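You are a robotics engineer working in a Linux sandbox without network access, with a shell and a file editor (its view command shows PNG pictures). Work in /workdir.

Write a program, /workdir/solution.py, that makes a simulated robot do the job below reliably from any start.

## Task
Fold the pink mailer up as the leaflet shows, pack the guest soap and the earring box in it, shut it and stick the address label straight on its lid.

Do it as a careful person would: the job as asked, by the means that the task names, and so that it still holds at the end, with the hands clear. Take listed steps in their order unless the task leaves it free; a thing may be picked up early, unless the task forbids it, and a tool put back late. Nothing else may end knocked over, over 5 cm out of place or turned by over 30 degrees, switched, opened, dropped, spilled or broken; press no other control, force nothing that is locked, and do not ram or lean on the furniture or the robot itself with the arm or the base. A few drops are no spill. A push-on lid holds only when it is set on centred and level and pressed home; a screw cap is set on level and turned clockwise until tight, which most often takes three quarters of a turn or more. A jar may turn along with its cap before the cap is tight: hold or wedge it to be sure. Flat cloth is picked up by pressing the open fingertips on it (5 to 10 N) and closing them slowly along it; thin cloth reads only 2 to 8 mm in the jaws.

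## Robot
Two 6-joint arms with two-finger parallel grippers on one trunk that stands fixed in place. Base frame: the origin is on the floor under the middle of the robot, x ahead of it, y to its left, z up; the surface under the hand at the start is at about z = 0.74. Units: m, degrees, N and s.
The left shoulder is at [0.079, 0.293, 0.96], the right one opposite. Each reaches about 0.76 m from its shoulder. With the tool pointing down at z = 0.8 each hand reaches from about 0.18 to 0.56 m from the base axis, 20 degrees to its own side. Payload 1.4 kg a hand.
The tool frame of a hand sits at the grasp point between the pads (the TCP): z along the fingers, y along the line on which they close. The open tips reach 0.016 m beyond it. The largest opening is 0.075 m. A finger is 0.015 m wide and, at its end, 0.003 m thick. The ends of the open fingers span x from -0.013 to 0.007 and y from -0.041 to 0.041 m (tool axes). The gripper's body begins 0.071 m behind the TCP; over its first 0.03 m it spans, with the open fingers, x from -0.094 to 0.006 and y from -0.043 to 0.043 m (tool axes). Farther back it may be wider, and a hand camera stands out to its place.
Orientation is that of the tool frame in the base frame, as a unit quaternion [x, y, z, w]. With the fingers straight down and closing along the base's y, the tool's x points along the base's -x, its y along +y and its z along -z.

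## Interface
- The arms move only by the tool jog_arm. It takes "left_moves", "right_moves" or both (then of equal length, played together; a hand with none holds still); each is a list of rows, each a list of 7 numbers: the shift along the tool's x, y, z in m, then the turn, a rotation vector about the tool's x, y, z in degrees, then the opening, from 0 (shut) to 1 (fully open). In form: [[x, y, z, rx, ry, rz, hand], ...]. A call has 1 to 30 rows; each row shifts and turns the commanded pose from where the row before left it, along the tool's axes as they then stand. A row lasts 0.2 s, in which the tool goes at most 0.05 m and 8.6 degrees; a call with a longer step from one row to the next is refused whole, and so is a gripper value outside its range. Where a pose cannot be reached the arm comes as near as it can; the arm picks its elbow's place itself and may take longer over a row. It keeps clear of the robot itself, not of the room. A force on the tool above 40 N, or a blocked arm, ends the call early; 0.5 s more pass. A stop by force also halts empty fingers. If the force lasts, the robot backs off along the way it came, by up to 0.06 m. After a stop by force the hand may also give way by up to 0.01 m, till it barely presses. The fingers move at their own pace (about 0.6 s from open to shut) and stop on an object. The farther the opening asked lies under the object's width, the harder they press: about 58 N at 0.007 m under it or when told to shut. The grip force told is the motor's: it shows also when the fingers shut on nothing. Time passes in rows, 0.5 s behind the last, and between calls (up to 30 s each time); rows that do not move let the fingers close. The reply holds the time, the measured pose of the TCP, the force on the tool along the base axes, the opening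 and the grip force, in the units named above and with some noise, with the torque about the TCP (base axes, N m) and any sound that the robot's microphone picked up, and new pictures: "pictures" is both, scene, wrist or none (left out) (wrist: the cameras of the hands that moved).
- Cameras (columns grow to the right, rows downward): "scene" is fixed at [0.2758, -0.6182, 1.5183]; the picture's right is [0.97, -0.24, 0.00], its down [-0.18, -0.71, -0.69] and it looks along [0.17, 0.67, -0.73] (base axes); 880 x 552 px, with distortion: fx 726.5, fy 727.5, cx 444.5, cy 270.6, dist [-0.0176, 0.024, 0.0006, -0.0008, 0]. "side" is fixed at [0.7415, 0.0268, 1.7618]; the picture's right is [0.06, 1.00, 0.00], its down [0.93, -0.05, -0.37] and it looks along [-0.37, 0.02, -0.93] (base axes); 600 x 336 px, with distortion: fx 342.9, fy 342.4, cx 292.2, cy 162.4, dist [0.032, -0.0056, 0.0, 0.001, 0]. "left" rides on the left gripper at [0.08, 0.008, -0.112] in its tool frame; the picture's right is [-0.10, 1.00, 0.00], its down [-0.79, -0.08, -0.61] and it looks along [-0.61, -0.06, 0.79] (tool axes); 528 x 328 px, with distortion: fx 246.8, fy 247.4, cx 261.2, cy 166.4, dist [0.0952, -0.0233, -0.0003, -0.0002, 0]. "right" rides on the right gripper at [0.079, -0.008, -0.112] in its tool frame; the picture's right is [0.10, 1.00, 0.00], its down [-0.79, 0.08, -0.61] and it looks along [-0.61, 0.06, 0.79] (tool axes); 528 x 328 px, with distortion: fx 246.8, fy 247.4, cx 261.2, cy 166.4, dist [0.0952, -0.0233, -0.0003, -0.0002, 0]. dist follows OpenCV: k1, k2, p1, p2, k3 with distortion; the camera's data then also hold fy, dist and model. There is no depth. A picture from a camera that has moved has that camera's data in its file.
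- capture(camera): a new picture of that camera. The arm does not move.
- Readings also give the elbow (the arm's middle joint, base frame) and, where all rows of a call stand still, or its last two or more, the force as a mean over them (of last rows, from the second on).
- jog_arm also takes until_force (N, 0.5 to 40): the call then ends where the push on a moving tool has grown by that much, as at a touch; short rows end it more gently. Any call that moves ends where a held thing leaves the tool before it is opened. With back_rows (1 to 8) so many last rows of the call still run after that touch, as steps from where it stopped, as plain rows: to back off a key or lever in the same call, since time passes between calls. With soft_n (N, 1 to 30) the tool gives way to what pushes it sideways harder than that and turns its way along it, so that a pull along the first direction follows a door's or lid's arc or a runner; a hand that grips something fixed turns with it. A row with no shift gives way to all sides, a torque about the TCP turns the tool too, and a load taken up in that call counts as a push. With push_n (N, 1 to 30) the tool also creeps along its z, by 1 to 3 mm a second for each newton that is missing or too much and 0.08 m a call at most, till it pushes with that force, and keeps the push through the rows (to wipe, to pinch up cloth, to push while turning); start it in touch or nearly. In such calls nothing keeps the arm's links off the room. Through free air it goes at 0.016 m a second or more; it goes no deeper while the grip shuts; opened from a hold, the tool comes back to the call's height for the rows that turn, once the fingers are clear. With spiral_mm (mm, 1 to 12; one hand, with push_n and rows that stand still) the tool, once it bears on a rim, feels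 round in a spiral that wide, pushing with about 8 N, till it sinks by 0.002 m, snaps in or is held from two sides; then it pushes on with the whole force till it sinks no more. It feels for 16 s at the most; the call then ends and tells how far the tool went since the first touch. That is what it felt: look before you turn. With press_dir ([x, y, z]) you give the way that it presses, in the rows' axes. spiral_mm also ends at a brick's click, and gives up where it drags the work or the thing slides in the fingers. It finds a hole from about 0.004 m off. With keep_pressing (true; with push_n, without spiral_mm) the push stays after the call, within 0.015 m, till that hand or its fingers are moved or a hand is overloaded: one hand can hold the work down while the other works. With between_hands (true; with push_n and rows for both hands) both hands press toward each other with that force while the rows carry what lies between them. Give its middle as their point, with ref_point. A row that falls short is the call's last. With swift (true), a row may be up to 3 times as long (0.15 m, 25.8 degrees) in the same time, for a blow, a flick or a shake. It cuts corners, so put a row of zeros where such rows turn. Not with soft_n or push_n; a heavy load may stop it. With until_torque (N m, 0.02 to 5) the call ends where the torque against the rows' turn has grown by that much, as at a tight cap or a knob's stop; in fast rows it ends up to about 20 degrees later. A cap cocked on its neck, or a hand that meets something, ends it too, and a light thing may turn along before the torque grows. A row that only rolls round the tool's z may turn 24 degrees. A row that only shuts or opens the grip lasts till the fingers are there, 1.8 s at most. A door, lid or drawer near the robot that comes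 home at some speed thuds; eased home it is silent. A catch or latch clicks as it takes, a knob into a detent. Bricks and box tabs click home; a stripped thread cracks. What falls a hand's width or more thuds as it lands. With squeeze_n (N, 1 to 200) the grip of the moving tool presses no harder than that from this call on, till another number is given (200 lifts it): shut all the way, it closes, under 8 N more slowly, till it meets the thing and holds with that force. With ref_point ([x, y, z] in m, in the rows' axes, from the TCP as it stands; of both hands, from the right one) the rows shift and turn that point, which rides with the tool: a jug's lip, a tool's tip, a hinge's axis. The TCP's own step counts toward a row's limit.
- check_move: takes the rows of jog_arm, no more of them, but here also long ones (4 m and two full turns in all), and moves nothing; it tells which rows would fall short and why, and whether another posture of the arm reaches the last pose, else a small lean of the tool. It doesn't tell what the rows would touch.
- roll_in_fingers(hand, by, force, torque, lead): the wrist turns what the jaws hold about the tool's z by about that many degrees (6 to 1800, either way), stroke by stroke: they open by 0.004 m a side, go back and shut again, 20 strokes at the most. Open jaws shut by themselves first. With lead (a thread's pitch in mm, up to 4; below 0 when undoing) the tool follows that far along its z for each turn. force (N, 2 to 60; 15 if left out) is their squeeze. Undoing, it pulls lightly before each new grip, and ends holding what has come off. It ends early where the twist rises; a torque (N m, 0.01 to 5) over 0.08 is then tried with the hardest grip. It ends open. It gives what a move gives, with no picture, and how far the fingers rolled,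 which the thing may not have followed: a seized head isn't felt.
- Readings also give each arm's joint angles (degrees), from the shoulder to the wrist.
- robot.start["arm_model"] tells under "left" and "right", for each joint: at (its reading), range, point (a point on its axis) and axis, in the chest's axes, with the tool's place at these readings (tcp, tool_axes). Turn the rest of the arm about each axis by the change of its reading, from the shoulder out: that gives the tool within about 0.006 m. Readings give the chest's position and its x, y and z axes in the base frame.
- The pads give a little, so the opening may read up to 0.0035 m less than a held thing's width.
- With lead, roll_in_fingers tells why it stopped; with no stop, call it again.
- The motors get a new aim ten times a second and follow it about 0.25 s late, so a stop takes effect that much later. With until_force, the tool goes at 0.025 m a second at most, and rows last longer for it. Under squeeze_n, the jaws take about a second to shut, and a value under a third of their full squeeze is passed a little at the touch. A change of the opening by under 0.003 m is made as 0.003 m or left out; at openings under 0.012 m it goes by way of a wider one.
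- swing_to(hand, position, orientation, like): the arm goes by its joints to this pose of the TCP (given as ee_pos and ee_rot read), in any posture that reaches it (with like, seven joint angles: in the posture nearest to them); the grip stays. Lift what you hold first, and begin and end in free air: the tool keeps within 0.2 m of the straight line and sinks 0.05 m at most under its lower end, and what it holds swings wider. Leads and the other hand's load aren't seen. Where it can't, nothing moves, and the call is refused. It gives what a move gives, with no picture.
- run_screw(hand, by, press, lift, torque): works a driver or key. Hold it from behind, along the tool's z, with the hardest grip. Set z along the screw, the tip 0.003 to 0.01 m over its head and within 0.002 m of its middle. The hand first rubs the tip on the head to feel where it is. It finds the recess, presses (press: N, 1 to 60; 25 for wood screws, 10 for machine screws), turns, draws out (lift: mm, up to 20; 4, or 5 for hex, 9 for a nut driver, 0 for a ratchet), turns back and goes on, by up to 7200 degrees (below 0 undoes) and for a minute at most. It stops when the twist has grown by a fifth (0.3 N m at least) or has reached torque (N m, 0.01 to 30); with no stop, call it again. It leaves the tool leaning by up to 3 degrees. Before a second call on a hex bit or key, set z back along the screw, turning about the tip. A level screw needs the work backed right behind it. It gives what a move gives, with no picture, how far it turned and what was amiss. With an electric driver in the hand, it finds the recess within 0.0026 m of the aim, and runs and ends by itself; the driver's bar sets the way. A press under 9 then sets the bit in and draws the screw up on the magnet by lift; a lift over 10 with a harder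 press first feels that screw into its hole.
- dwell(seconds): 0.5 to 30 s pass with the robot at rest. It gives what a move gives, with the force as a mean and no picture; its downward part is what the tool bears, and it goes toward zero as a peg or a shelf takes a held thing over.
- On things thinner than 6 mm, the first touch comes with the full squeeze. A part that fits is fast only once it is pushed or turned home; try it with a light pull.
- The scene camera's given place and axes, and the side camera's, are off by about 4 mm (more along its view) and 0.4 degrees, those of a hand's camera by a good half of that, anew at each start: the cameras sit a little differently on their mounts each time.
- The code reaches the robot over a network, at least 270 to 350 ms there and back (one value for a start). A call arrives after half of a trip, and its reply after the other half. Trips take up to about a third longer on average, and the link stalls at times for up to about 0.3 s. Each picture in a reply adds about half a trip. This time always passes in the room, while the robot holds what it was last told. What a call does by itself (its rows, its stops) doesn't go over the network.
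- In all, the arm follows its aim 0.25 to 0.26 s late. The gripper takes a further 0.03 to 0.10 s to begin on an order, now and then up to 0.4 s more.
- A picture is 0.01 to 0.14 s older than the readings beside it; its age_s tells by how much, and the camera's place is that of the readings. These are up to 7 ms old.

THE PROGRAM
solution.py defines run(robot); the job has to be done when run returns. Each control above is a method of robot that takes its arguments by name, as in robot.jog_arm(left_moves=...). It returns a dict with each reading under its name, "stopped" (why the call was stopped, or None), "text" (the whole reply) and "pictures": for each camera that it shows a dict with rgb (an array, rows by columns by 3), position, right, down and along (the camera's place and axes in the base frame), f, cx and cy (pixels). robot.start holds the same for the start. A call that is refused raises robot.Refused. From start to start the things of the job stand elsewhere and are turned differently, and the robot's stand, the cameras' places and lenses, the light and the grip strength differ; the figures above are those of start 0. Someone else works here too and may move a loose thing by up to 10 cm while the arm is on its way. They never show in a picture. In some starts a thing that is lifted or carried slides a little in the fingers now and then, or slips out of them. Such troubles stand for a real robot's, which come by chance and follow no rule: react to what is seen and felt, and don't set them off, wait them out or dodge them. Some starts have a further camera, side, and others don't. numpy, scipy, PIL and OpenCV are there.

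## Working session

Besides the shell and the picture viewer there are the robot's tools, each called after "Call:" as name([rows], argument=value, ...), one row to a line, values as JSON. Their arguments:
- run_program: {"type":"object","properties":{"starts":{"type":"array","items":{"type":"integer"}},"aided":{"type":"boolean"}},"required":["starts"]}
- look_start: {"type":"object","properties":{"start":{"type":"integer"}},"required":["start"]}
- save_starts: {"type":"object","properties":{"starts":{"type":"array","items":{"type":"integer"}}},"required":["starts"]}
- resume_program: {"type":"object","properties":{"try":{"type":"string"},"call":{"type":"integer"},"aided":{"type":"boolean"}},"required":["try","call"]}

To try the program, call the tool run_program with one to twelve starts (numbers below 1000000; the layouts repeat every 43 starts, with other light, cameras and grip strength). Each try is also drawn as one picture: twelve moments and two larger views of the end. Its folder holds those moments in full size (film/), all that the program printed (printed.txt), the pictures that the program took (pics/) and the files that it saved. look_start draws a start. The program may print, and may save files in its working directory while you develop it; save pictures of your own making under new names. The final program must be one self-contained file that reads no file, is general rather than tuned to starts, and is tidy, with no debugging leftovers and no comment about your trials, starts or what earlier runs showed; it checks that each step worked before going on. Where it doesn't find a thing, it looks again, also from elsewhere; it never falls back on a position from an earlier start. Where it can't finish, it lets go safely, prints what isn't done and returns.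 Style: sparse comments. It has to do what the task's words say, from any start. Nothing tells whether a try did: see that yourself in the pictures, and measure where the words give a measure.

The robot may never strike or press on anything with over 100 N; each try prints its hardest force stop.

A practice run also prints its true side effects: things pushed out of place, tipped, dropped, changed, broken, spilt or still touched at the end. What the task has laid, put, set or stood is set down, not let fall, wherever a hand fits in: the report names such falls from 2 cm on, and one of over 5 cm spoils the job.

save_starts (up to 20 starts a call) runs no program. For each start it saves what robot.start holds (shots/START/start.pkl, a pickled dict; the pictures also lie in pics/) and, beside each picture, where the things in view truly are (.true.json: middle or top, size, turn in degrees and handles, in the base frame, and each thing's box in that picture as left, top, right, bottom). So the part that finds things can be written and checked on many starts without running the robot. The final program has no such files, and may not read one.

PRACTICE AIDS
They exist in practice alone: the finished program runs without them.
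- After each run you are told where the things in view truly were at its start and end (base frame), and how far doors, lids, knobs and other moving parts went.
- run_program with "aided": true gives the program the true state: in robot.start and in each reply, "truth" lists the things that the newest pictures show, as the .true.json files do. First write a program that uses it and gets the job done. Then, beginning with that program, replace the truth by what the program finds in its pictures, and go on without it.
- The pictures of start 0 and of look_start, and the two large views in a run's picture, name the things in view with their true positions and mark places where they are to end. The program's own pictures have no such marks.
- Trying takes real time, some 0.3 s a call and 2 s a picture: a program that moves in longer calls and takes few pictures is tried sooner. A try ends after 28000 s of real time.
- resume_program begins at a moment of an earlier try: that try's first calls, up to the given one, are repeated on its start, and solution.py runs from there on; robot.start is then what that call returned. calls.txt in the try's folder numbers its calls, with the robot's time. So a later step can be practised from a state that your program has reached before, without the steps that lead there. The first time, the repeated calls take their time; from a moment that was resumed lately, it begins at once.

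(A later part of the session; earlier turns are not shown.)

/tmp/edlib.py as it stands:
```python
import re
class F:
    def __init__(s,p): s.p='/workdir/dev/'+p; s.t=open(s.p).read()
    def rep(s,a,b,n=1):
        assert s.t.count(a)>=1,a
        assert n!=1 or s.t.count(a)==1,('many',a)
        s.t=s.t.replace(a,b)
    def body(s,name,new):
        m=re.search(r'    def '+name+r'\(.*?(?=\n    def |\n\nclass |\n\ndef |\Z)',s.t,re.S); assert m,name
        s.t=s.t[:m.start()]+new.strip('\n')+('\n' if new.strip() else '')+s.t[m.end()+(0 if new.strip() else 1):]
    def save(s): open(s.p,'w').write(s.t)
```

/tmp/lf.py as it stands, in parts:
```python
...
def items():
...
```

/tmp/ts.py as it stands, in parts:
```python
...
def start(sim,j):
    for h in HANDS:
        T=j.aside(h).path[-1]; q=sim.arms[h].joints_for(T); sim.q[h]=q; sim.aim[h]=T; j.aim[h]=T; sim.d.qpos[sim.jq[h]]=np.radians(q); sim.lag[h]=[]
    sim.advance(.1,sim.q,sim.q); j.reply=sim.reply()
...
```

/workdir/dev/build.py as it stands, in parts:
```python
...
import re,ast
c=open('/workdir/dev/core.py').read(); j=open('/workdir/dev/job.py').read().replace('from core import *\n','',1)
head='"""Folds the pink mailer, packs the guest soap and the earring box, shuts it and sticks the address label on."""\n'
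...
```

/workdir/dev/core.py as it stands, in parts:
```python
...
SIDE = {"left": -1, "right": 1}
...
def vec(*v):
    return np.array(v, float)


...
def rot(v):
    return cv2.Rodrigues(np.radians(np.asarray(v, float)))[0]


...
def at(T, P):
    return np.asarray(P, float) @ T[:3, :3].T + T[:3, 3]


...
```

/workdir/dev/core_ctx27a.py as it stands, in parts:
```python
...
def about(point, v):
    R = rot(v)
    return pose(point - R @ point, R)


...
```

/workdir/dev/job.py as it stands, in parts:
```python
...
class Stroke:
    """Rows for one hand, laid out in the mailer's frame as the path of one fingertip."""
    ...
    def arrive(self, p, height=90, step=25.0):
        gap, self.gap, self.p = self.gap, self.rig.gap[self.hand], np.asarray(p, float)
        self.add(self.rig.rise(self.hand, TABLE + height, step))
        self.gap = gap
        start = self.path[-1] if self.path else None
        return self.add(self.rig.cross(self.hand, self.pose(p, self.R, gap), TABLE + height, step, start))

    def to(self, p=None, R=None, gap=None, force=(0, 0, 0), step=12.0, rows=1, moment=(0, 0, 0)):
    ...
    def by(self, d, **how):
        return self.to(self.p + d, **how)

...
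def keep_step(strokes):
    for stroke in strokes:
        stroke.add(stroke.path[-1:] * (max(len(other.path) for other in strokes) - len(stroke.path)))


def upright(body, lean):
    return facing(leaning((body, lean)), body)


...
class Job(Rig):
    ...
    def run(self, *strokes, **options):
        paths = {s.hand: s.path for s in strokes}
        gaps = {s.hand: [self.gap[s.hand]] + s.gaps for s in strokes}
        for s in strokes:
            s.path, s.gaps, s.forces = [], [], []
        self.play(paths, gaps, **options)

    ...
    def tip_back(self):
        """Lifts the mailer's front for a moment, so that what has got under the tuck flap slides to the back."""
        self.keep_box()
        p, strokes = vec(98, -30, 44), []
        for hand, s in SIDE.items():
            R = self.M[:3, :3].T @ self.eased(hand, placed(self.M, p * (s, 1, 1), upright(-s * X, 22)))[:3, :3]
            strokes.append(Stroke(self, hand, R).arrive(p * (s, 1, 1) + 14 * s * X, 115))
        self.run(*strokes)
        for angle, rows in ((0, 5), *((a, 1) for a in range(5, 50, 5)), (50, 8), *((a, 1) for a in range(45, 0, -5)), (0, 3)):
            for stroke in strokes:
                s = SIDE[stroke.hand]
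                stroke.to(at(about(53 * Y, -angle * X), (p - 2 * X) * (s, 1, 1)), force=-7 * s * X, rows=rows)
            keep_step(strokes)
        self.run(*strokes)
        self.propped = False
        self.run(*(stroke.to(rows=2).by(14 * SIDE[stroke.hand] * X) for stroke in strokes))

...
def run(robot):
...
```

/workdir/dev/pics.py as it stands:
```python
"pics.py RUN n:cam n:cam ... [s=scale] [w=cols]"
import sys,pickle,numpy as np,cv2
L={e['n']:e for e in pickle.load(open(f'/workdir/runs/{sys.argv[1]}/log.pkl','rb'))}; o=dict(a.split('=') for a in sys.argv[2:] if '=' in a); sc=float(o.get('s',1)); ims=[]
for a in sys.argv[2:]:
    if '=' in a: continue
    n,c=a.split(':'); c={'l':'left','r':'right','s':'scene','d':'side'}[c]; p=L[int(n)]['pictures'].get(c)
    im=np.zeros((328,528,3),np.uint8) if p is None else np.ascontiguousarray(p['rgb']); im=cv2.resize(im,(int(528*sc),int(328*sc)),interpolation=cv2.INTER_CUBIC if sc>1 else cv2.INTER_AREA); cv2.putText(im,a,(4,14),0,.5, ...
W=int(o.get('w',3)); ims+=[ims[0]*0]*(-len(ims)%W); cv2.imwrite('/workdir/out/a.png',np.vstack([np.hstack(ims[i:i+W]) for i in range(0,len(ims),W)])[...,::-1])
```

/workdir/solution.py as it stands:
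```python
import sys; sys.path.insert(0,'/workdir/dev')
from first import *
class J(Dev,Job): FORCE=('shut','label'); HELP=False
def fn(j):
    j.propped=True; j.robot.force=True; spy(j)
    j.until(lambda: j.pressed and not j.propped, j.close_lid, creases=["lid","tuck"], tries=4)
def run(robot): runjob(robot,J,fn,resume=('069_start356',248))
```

```bash
cd /workdir; python3 dev/show.py 070_start356 | cut -c1-220 | head -16; python3 dev/pics.py 070_start356 249:l 249:r 250:l 250:r 251:l 251:r
```

```text
== 070_start356

249 787s tip_back:905 l[-106 -33 47] F[0 -1 3] w0 r[106 -32 46] F[0 0 2] w0 M(-7,1,1) LBE=89 LFE=89 LI=97 LT=82 LW=90 LWg=102 RFE=89 RI=85 RT=94 RW=90 RWg=103
250 794s tip_back:911 l[-97 -29 57] F[-9 5 -2] w0 r[99 -27 56] F[6 5 -2] w0 M(-3,3,1,t3) soap(-32,-9,17,91,t3) box(27,-14,17,-88,t3) LFE=91 RBE=91 RFE=91
251 797s tip_back:911 l[-97 -34 48] F[-11 3 8] w0 r[98 -33 47] F[11 4 12] w0 M(-3,0,1) soap(-31,-11,11,91,t0) box(27,-18,11,-88,t0) 
252 799s tip_back:913 l[-106 -32 46] F[2 3 0] w0 r[107 -32 42] F[-3 3 -2] w0 M(-3,0,1) RBE=89
253 802s retreat:308 l[-169 -94 197] F[0 1 -2] w0 M(-3,0,1)  | seeF 0.90 0.2s [ 1 -2  0] RT:81/94 RI:99/86
254 804s press_lid:886 l[-49 -32 98] F[-1 0 3] w0 r[47 -33 97] F[1 0 3] w0 M(-4,2,1) L=83 T=96
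255 807s press_lid:890 l[-49 -32 77] F[-8 -1 27] w0 r[50 -34 74] F[10 -2 28] w0 M(-4,2,1) LFE=89 RFE=89 T=90
256 810s press_lid:891 l[-51 -32 77] F[-2 -1 19] w0 r[51 -34 76] F[6 -2 24] w0 M(-5,2,1) 
257 831s press_lid:893 l[-51 -32 77] F[-2 0 18] w0 r[50 -34 76] F[6 -1 24] w0 M(-5,2,1) 
258 833s press_lid:896 l[-48 -32 129] F[0 0 -3] w0 r[49 -33 126] F[0 0 -2] w0 M(-5,2,1) T=95
259 836s retreat:308 l[-166 -95 198] F[0 2 -1] w0 M(-5,2,1)  | seeF 0.92 0.4s [ 4 -2  0] RT:81/94 RI:99/86
260 838s tip_back:905 l[-105 -33 48] F[-1 -2 2] w0 r[106 -33 45] F[2 -1 1] w0 M(-7,2,1) 
261 846s tip_back:911 l[-97 -29 56] F[-8 5 -2] w0 r[100 -26 56] F[6 6 -3] w0 M(-2,4,1,t3) soap(-30,-8,17,90,t3) box(28,-15,17,-89,t3) LFE=91 RBE=91 RFE=91
262 848s tip_back:911 l[-96 -34 48] F[-10 3 10] w0 r[100 -33 47] F[10 4 10] w0 M(-2,1,-0) soap(-31,-11,11,90,t0) box(29,-18,11,-89,t0) 
```

View /workdir/out/a.png

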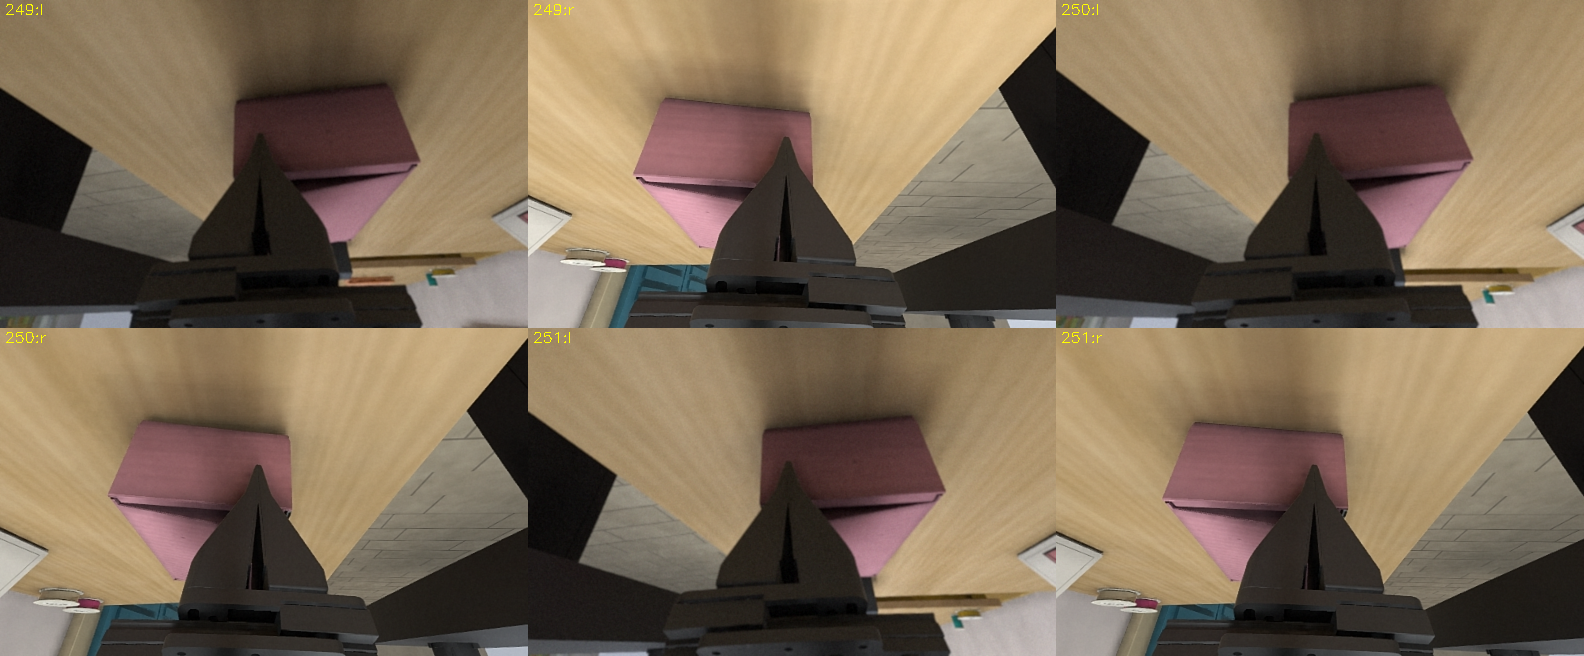

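```bash
cd /workdir; cat > /tmp/e3.py <<'E'
import sys,re; sys.path.insert(0,'/tmp')
from edlib import F
f=F('job.py')
src=open('/workdir/dev/job.py').read(); a=src.index('        p, strokes = vec(98, -30, 44), []'); b=src.index('        self.propped = False\n        self.run(*(stroke.to(rows=2).by(14')
f.rep(src[a:b],'''        start = lambda s: (vec(s * 96, -18, 44), rot(34 * X) @ upright(-s * X, 24))
        strokes = [Stroke(self, hand, start(s)[1]).arrive(start(s)[0] + 16 * s * X, 115) for hand, s in SIDE.items()]
        self.run(*strokes)
        for angles in (range(0, 51, 5), range(50, -1, -5)):
            for angle in angles:
                T = about(53 * Y, -angle * X)
                for stroke, s in zip(strokes, SIDE.values()):
                    p, R = start(s)
                    stroke.to(at(T, p), T[:3, :3] @ R, force=-7 * s * X, rows=5 if angle == angles[0] else 1)
                keep_step(strokes)
            self.run(*strokes)
''')
f.save()
E
python3 /tmp/e3.py; sed -i 's/tries=4/tries=2/' solution.py
```

```text
(no output)
```

Call:
resume_program(try="069_start356", call=248, aided=true)

```text
start 356: the program ran to its end; ended at 848 s after 13 calls; force stops 0; side effects: none; picture: runs/071_start356/film.png
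truly, at the start (base frame, m): pink mailer middle [0.398, -0.013, 0.741], turned -177.0 degrees; guest soap middle [0.582, 0.387, 0.749], turned 40.0 degrees; pink mailer inside top [0.398, -0.017, 0.743], turned -177.0 degrees; earring box middle [0.39, 0.296, 0.749], turned -166.0 degrees; address label middle [0.367, -0.392, 0.815], turned -88.0 degrees; pink mailer right back ear middle [0.289, -0.099, 0.741], turned to 0.0 degrees (shut 90.0, open 0.0); pink mailer right lid wing middle [0.302, -0.18, 0.741], turned to 0.0 degrees (shut 90.0, open 0.0); pink mailer right front ear middle [0.282, 0.062, 0.741], turned to -0.0 degrees (shut 90.0, open 0.0); pink mailer back wall middle [0.402, -0.095, 0.741], turned to -0.0 degrees (shut 90.0, open 0.0); pink mailer lid middle [0.406, -0.175, 0.741], turned to -0.0 degrees (shut 90.0, open 0.0); pink mailer front wall middle [0.394, 0.069, 0.741], turned to 0.0 degrees (shut 90.0, open 0.0); pink mailer right outer wall middle [0.274, -0.019, 0.741], turned to -0.0 degrees (shut 90.0, open 0.0); pink mailer right wall top middle [0.24, -0.021, 0.741], turned to -0.0 degrees (shut 90.0, open 0.0); pink mailer right inner wall middle [0.207, -0.022, 0.741], turned to -0.0 degrees (shut 90.0, open 0.0); pink mailer tuck flap middle [0.41, -0.252, 0.741], turned to -0.0 degrees (shut 90.0, open 0.0); pink mailer left lid wing middle [0.51, -0.17, 0.741], turned to 0.0 degrees (shut 90.0, open 0.0)
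truly, at the end (base frame, m): address label middle [0.367, -0.392, 0.815], turned -88.0 degrees; pink mailer right wall top middle [0.413, -0.085, 0.802], turned to 93.9 degrees (shut 90.0, open 0.0); pink mailer left wall top middle [0.43, 0.095, 0.803], turned to 82.5 degrees (shut 90.0, open 0.0); pink mailer right outer wall middle [0.412, -0.088, 0.772], turned to 89.6 degrees (shut 90.0, open 0.0); pink mailer right inner wall middle [0.413, -0.081, 0.772], turned to 85.4 degrees (shut 90.0, open 0.0); pink mailer right lid wing middle [0.415, -0.072, 0.778], turned to 103.1 degrees (shut 90.0, open 0.0); pink mailer left outer wall middle [0.43, 0.098, 0.772], turned to 89.6 degrees (shut 90.0, open 0.0); pink mailer left inner wall middle [0.429, 0.091, 0.774], turned to 96.8 degrees (shut 90.0, open 0.0); pink mailer left lid wing middle [0.43, 0.082, 0.778], turned to 102.1 degrees (shut 90.0, open 0.0); pink mailer lid middle [0.421, 0.005, 0.8], turned to 91.5 degrees (shut 90.0, open 0.0); pink mailer front wall middle [0.369, 0.01, 0.772], turned to 89.2 degrees (shut 90.0, open 0.0); pink mailer tuck flap middle [0.372, 0.01, 0.771], turned to 88.1 degrees (shut 90.0, open 0.0); label feeder middle [0.417, -0.39, 0.777], turned -88.0 degrees; pink mailer back wall middle [0.472, 0.0, 0.772], turned to 91.2 degrees (shut 90.0, open 0.0)
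truly, parts that move: pink mailer right back ear turns from 90 (shut) to 0 (open) degrees: 0 at the start, 0 to 0 on the way, 0 at the end; pink mailer right lid wing turns from 90 (shut) to 0 (open) degrees: 0 at the start, 0 to 103.2 on the way, 103.1 at the end; pink mailer right front ear turns from 90 (shut) to 0 (open) degrees: -0 at the start, -0 to -0 on the way, -0 at the end; pink mailer back wall turns from 90 (shut) to 0 (open) degrees: -0 at the start, -0 to 91.2 on the way, 91.2 at the end; pink mailer lid turns from 90 (shut) to 0 (open) degrees: -0 at the start, -0 to 91.5 on the way, 91.5 at the end; pink mailer front wall turns from 90 (shut) to 0 (open) degrees: 0 at the start, 0 to 89.4 on the way, 89.2 at the end; pink mailer right outer wall turns from 90 (shut) to 0 (open) degrees: -0 at the start, -0 to 90.5 on the way, 89.6 at the end; pink mailer right wall top turns from 90 (shut) to 0 (open) degrees: -0 at the start, -0 to 94.1 on the way, 93.9 at the end
```

```bash
cd /workdir; python3 dev/show.py 071_start356 | cut -c1-220 | head -16
```

```text
== 071_start356

249 788s tip_back:903 l[-107 -22 45] F[0 -1 3] w0 r[108 -22 43] F[0 0 2] w0 M(-7,2,1) B=89 F=89 L=83 LI=97 LT=82 LW=90 LWg=102 RT=94 RW=90 RWg=103 T=95
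250 795s tip_back:911 l[-100 30 83] F[-11 -6 1] w0 r[100 30 80] F[12 -6 0] w0 M(-5,26,2,t36) 
251 798s tip_back:911 l[-100 37 86] F[-10 -10 0] w0 r[100 46 82] F[13 -5 0] w0 M(-4,35,5,t41) 
252 805s tip_back:911 l[-97 -16 56] F[-8 5 -2] w0 r[102 -18 51] F[7 4 -3] w0 M(-3,8,1,t3) 
253 808s tip_back:911 l[-98 -19 47] F[-14 -3 10] w0 r[101 -17 46] F[15 -2 13] w0 M(-4,7,2) 
254 810s tip_back:913 l[-107 -21 44] F[3 2 -3] w0 r[106 -20 42] F[-3 2 -3] w0 M(-5,8,3) 
255 814s retreat:308 M(-5,8,3)  | seeF 0.91 0.2s [ 1 -2  0] RT:81/94
256 816s press_lid:886 l[-50 -31 98] F[-1 0 2] w0 r[48 -35 94] F[0 1 2] w0 M(-4,2,1) RI=85
257 819s press_lid:890 l[-50 -34 66] F[-1 -1 2] w0 r[51 -37 65] F[-1 0 5] w0.0 B=91 L=92 T=88
258 822s press_lid:891 l[-54 -36 63] F[0 -4 9] w0 r[52 -39 62] F[-2 1 14] w0.0 
259 843s press_lid:893 l[-54 -36 63] F[1 -1 10] w0 r[52 -39 62] F[-1 0 13] w0.0 
260 845s press_lid:896 l[-50 -33 119] F[0 0 -4] w0 r[48 -37 117] F[0 0 -3] w0.0 
261 848s retreat:308.0  | seeF 0.73 0.4s RT:81/94 RI:99/85 L:87/92
wall 96
```

```bash
cd /workdir; sed -n 167,175p dev/core.py; sed -n 305,339p dev/core.py; sed -n 454,490p dev/core.py; sed -n 670,673p dev/core.py
```

```text
def panel_rim(shape, step=4.0, trim=3.0):
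    P = np.c_[shape, np.full(len(shape), CARD)]
    rim = []
    for a, b in zip(P, np.roll(P, -1, 0)):
        t = unit(b - a)
        rim += [(a + t * s, t, np.cross(t, Z)) for s in np.arange(trim, np.linalg.norm(b - a) - trim + 1, step)]
    return np.array(rim)


    def edges(self, T, rim, reach, image, shown):
        """Seeks where the image drops across each rim point (place, tangent, outward). T leads to the camera's frame."""
        Q = at(T, rim[:, 0])
        u = self.pixels(Q)
        n = (self.pixels(at(T, rim[:, 0] + rim[:, 1])) - u)[:, ::-1] * (1, -1)
        n *= np.sign(((self.pixels(at(T, rim[:, 0] + rim[:, 2])) - u) * n).sum(1))[:, None]
        n /= np.linalg.norm(n, axis=1)[:, None] + 1e-9
        s = np.arange(-reach - 2, reach + 2.01, 0.5)
        line = u[:, None] + n[:, None] * s[:, None]
        level, shown = self.sample(image, line), self.sample(shown, line)
        drop = np.nan_to_num((level[:, :-8] - level[:, 8:]) * np.minimum(shown[:, :-8], shown[:, 8:]))
        peak = drop.max(1)
        near = abs(np.arange(drop.shape[1]) - drop.argmax(1)[:, None]) < 7
        w = np.clip(drop - 0.6 * peak[:, None], 0, None) * near
        miss = w @ s[4:-4] / (w.sum(1) + 1e-9)
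        slope = np.stack([((self.pixels(at(nudge(e * 0.05), Q)) - u) * n).sum(1) / 0.05 for e in np.eye(6)], 1)
        return miss, slope, (peak > 0.15) & (abs(miss) < reach - 0.6)

    def fit(self, T, rim, reaches, spread, fingers=False):
        """Refines T. Returns it, its information matrix in the camera's frame and the points that agree."""
        image, shown = self.card, self.shown
        if fingers:
            image, shown = -0.62 * np.exp(np.minimum(self.log.mean(2), -0.1)), np.ones_like(shown)
        prior, T0 = np.diag(1 / np.asarray(spread, float) ** 2), T
        for reach in reaches:
            miss, slope, found = self.edges(T, rim, reach, image, shown)
            gone = offset(T @ inv(T0))
            x = np.zeros(6)
            for _ in range(6):
                w = found / (1 + ((miss - slope @ x) / max(reach / 5, 0.5)) ** 2) / max(reach / 4, 1) ** 2
                info = slope.T @ (slope * w[:, None])
                x = np.linalg.solve(info + prior, slope.T @ (w * miss) - prior @ gone)
            T = nudge(x) @ T
        return T, info, found & (abs(miss - slope @ x) < 1.2)

    def score(self, M, angles, edges=True):
        frames, total = panel_frames(M, dict(zip(NAMES, angles))), 0
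        for sight in self.sights:
            total += sight.card[sight.covered(frames)].sum()
            if edges:
                *_, miss, weight, shown = sight.edges(frames, 4)
                total += 1.5 * weight @ np.exp(-miss ** 2 / 12) - 0.6 * shown
        return total

    def search(self, starts):
        """Moves the mailer to where it covers most card."""
        cover = lambda M: self.score(M, self.angles, False)
        self.M = self.M0 = max((climb(cover, M, (64, 32, 16, 8), 0.4) for M in starts), key=cover)

    def rethink(self, name):
        """Takes another angle for a crease if it fits clearly better."""
        h = NAMES.index(name)
        values = np.r_[self.angles[h], trial_angles(name)]
        scores = np.array([self.score(self.M, np.where(np.arange(len(NAMES)) == h, a, self.angles)) for a in values])
        best = (scores - 5 * np.minimum(abs(values - values[0]) / 20, 1)).argmax()
        self.angles[h] = self.expected[h] = values[best]
        if best:
            self.leeway[h] = 8
        return best > 0

    def follow(self, unsure):
        """Returns the share of the rim in view that is found on an edge."""
        self.refine((22, 14, 8, 5))
        for _ in range(2):
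            changed = [self.rethink(name) for name in NAMES if name in unsure]
            self.refine((12, 8, 5, 3) if any(changed) else (3, 3))
            if not any(changed) or len(changed) < 2:
                break
        self.angles = np.where(self.seen & (self.leeway > 2), self.angles, self.expected)
        found = [sight.edges(self.frames(), 4)[3:] for sight in self.sights if sight.near]
        return min((weight @ np.exp(-miss ** 2 / 12) + 15) / (shown + 25) for miss, weight, shown in found)

def rectangle(x, y):
    return [(-x, -y), (x, -y), (x, y), (-x, y)]
```

```bash
cd /workdir; ls; ls dev; cp dev/final_068.py solution.py; wc -l dev/core.py dev/job.py dev/final_068.py; diff dev/job_ctx27a.py dev/job.py; diff dev/core_ctx27a.py dev/core.py
```

```text
dev
out
pics
runs
shots
solution.py
start0
__pycache__
boot.py
build.py
common.py
core.py
core_ctx11.py
core_ctx14.py
core_ctx16.py
core_ctx17a.py
core_ctx18a.py
core_ctx19a.py
core_ctx21a.py
core_ctx22a.py
core_ctx25a.py
core_ctx26a.py
core_ctx27a.py
dry.py
events.py
evload.py
evs2.py
evt.py
evt2.py
evt3.py
exp.py
final.py
final_062.py
final_068.py
first.py
first_ctx14.py
first_ctx16.py
fric.py
geom.py
harness.py
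job.py
job_ctx10.py
job_ctx11.py
job_ctx12.py
job_ctx14.py
job_ctx15.py
job_ctx16.py
job_ctx17a.py
job_ctx18a.py
job_ctx19a.py
job_ctx21a.py
job_ctx22a.py
job_ctx23a.py
job_ctx24a.py
job_ctx25a.py
job_ctx26a.py
job_ctx27a.py
job_ctx9.py
job_old.py
kfit.py
kin.py
lab_exp.py
lib.py
lo.sh
local.py
outl.py
pics.py
probe.pkl
replay.py
scan.py
sheet.py
show.py
sim.py
sol_hybrid.py
stiff.py
summ.py
synth.py
t_fing.py
t_fing2.py
track_old.py
wfit.py
   942 dev/core.py
  1509 dev/job.py
  2418 dev/final_068.py
  4869 total
4a5,6
> # Things are gripped a little before their middle, so that they reach the back wall while the hand stays off the lid.
> GRIP = -3
7c9
< PACKING = {"guest soap": (-33, 10, 0), "earring box": (31, 8, 0)}
---
> PACKING = {"guest soap": (-33, 16, 0), "earring box": (31, 14, 0)}
123a126,130
> def keep_step(strokes):
>     for stroke in strokes:
>         stroke.add(stroke.path[-1:] * (max(len(other.path) for other in strokes) - len(stroke.path)))
> 
> 
166c173
<         self.walled = self.pressed = self.laid = False
---
>         self.walled = self.pressed = self.propped = self.laid = False
859a867,871
>         if stroke.reached()[2] > LID + 25:
>             for angle in np.linspace(45, lid0, 5):
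>                 stroke.to(*key(angle, 110, 56, share=0.5))
>             self.run(stroke.to(*key(lid0, tuck0, 56, 33)).by(45 * Z), pin.to(force=pin.force * Z, rows=2), squeeze_n=200)
>             raise Trouble("the lid caught on its way down")
879a892
>         self.propped = np.mean([pin.reached()[2] for pin in pins]) > LID + 8
884a898,914
>     def tip_back(self):
>         """Lifts the mailer's front for a moment, so that what has got under the tuck flap slides to the back."""
>         self.keep_box()
>         start = lambda s: (vec(s * 96, -18, 44), rot(34 * X) @ upright(-s * X, 24))
>         strokes = [Stroke(self, hand, start(s)[1]).arrive(start(s)[0] + 16 * s * X, 115) for hand, s in SIDE.items()]
>         self.run(*strokes)
>         for angles in (range(0, 51, 5), range(50, -1, -5)):
>             for angle in angles:
>                 T = about(53 * Y, -angle * X)
>                 for stroke, s in zip(strokes, SIDE.values()):
>                     p, R = start(s)
>                     stroke.to(at(T, p), T[:3, :3] @ R, force=-7 * s * X, rows=5 if angle == angles[0] else 1)
>                 keep_step(strokes)
>             self.run(*strokes)
>         self.propped = False
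>         self.run(*(stroke.to(rows=2).by(14 * SIDE[stroke.hand] * X) for stroke in strokes))
> 
893c923,925
<         if self.tucked():
---
>         if self.tucked() and self.propped:
>             self.tip_back()
>         elif self.tucked():
907c939
<             crowding = lambda F: sum(max(0, 50 - np.linalg.norm(at(F, (x, 4, 0)) - p)) for p in others for x in (-42, 42))
---
>             crowding = lambda F: sum(max(0, 50 - np.linalg.norm(at(F, (x, GRIP, 0)) - p)) for p in others for x in (-42, 42))
909c941
<                 if self.reaches("left", *(placed(F, (0, 4, z), upright(Y, lean)) for z in (6, 60)), room=10, elbow=elbow):
---
>                 if self.reaches("left", *(placed(F, (0, GRIP, z), upright(Y, lean)) for z in (6, 60)), room=10, elbow=elbow):
919c951
<             stroke = Stroke(self, "left", upright(Y, lean), gap=OPEN, frame=F).arrive((0, 4, 42), 42 if score > 0.5 else 100)
---
>             stroke = Stroke(self, "left", upright(Y, lean), gap=OPEN, frame=F).arrive((0, GRIP, 42), 42 if score > 0.5 else 100)
932c964
<         self.run(stroke.to((0, 4, 30)).to((0, 4, 6)).wait(1))
---
>         self.run(stroke.to((0, GRIP, 30)).to((0, GRIP, 6)).wait(1))
948c980
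<         low = vec(0, 4, height + self.grip_height)
---
>         low = vec(*stroke.p[:2], height + self.grip_height)
969c1001
<             if self.reaches("left", *(placed(F, (0, 4, z), upright(Y, a)) for z in (6, 60) for a in (lean, PACK_LEAN)), room=10):
---
>             if self.reaches("left", *(placed(F, (0, GRIP, z), upright(Y, a)) for z in (6, 60) for a in (lean, PACK_LEAN)), room=10):
973c1005
<         stroke = Stroke(self, "left", stroke.R, frame=F).arrive((0, 4, 36), 36)
---
>         stroke = Stroke(self, "left", stroke.R, frame=F).arrive((0, GRIP, 36), 36)
988c1020
<                 self.put(name, taken.arrive((0, 4, 36), 85), 0)
---
>                 self.put(name, taken.arrive((0, GRIP, 36), 85), 0)
993c1025
<         stroke = Stroke(self, "left", R, frame=self.M @ place).arrive((-195 - place[0, 3], 0, 38), 36)
---
>         stroke = Stroke(self, "left", R, frame=self.M @ place).arrive((-195 - place[0, 3], -7, 38), 36)
997c1029
<         self.bear(name, stroke.to((0, -10, 82), step=35).to((0, 4, 76)).wait(1))
---
>         self.bear(name, stroke.to((0, -18, 82), step=35).to((0, GRIP - 4, 76)).wait(1))
998a1031,1033
>         self.stow(name, stroke.to((0, GRIP, 34), step=14))
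> 
>     def stow(self, name, stroke):
1000c1035
<         self.run(stroke.to((0, -6, 80), step=20).by(vec(0, -45, 25), step=26), squeeze_n=200)
---
>         self.run(stroke.by(vec(0, -10, 68), step=20).by(vec(0, -45, 25), step=26), squeeze_n=200)
1016c1051
<         return bool(place) and place[1] - SIZES[name][1] / 2 > -43
---
>         return bool(place) and place[1] - SIZES[name][1] / 2 > (-38 if self.attempt < 2 else -45)
1024,1026c1059,1060
<         stroke.by(8 * Z).frame = self.M @ pose(((inv(self.M) @ P)[0, 3], PACKING[name][1], 0))
<         self.put(name, stroke, CARD)
<         self.run(stroke.to((0, -6, 80), step=20).by(vec(0, -45, 25), step=26), squeeze_n=200)
---
>         stroke.by(8 * Z).frame = self.M @ pose(((inv(self.M) @ P)[0, 3], PACKING[name][1] - 4, 0))
>         self.stow(name, stroke)
1095,1096c1129
<                 for stroke in strokes:
<                     stroke.add(stroke.path[-1:] * (max(len(other.path) for other in strokes) - len(stroke.path)))
---
>                 keep_step(strokes)
1313c1346,1349
<         self.until(lambda: self.pressed and self.lid_angle() > 83, self.close_lid, creases=["lid", "tuck"], tries=9)
---
>         home = lambda: self.pressed and self.lid_angle() > 83 and not (self.propped and self.attempt < 7)
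>         self.until(home, self.close_lid, creases=["lid", "tuck"], tries=10)
>         if self.propped:
>             self.doubts.append("the lid may rest on what is packed")
```

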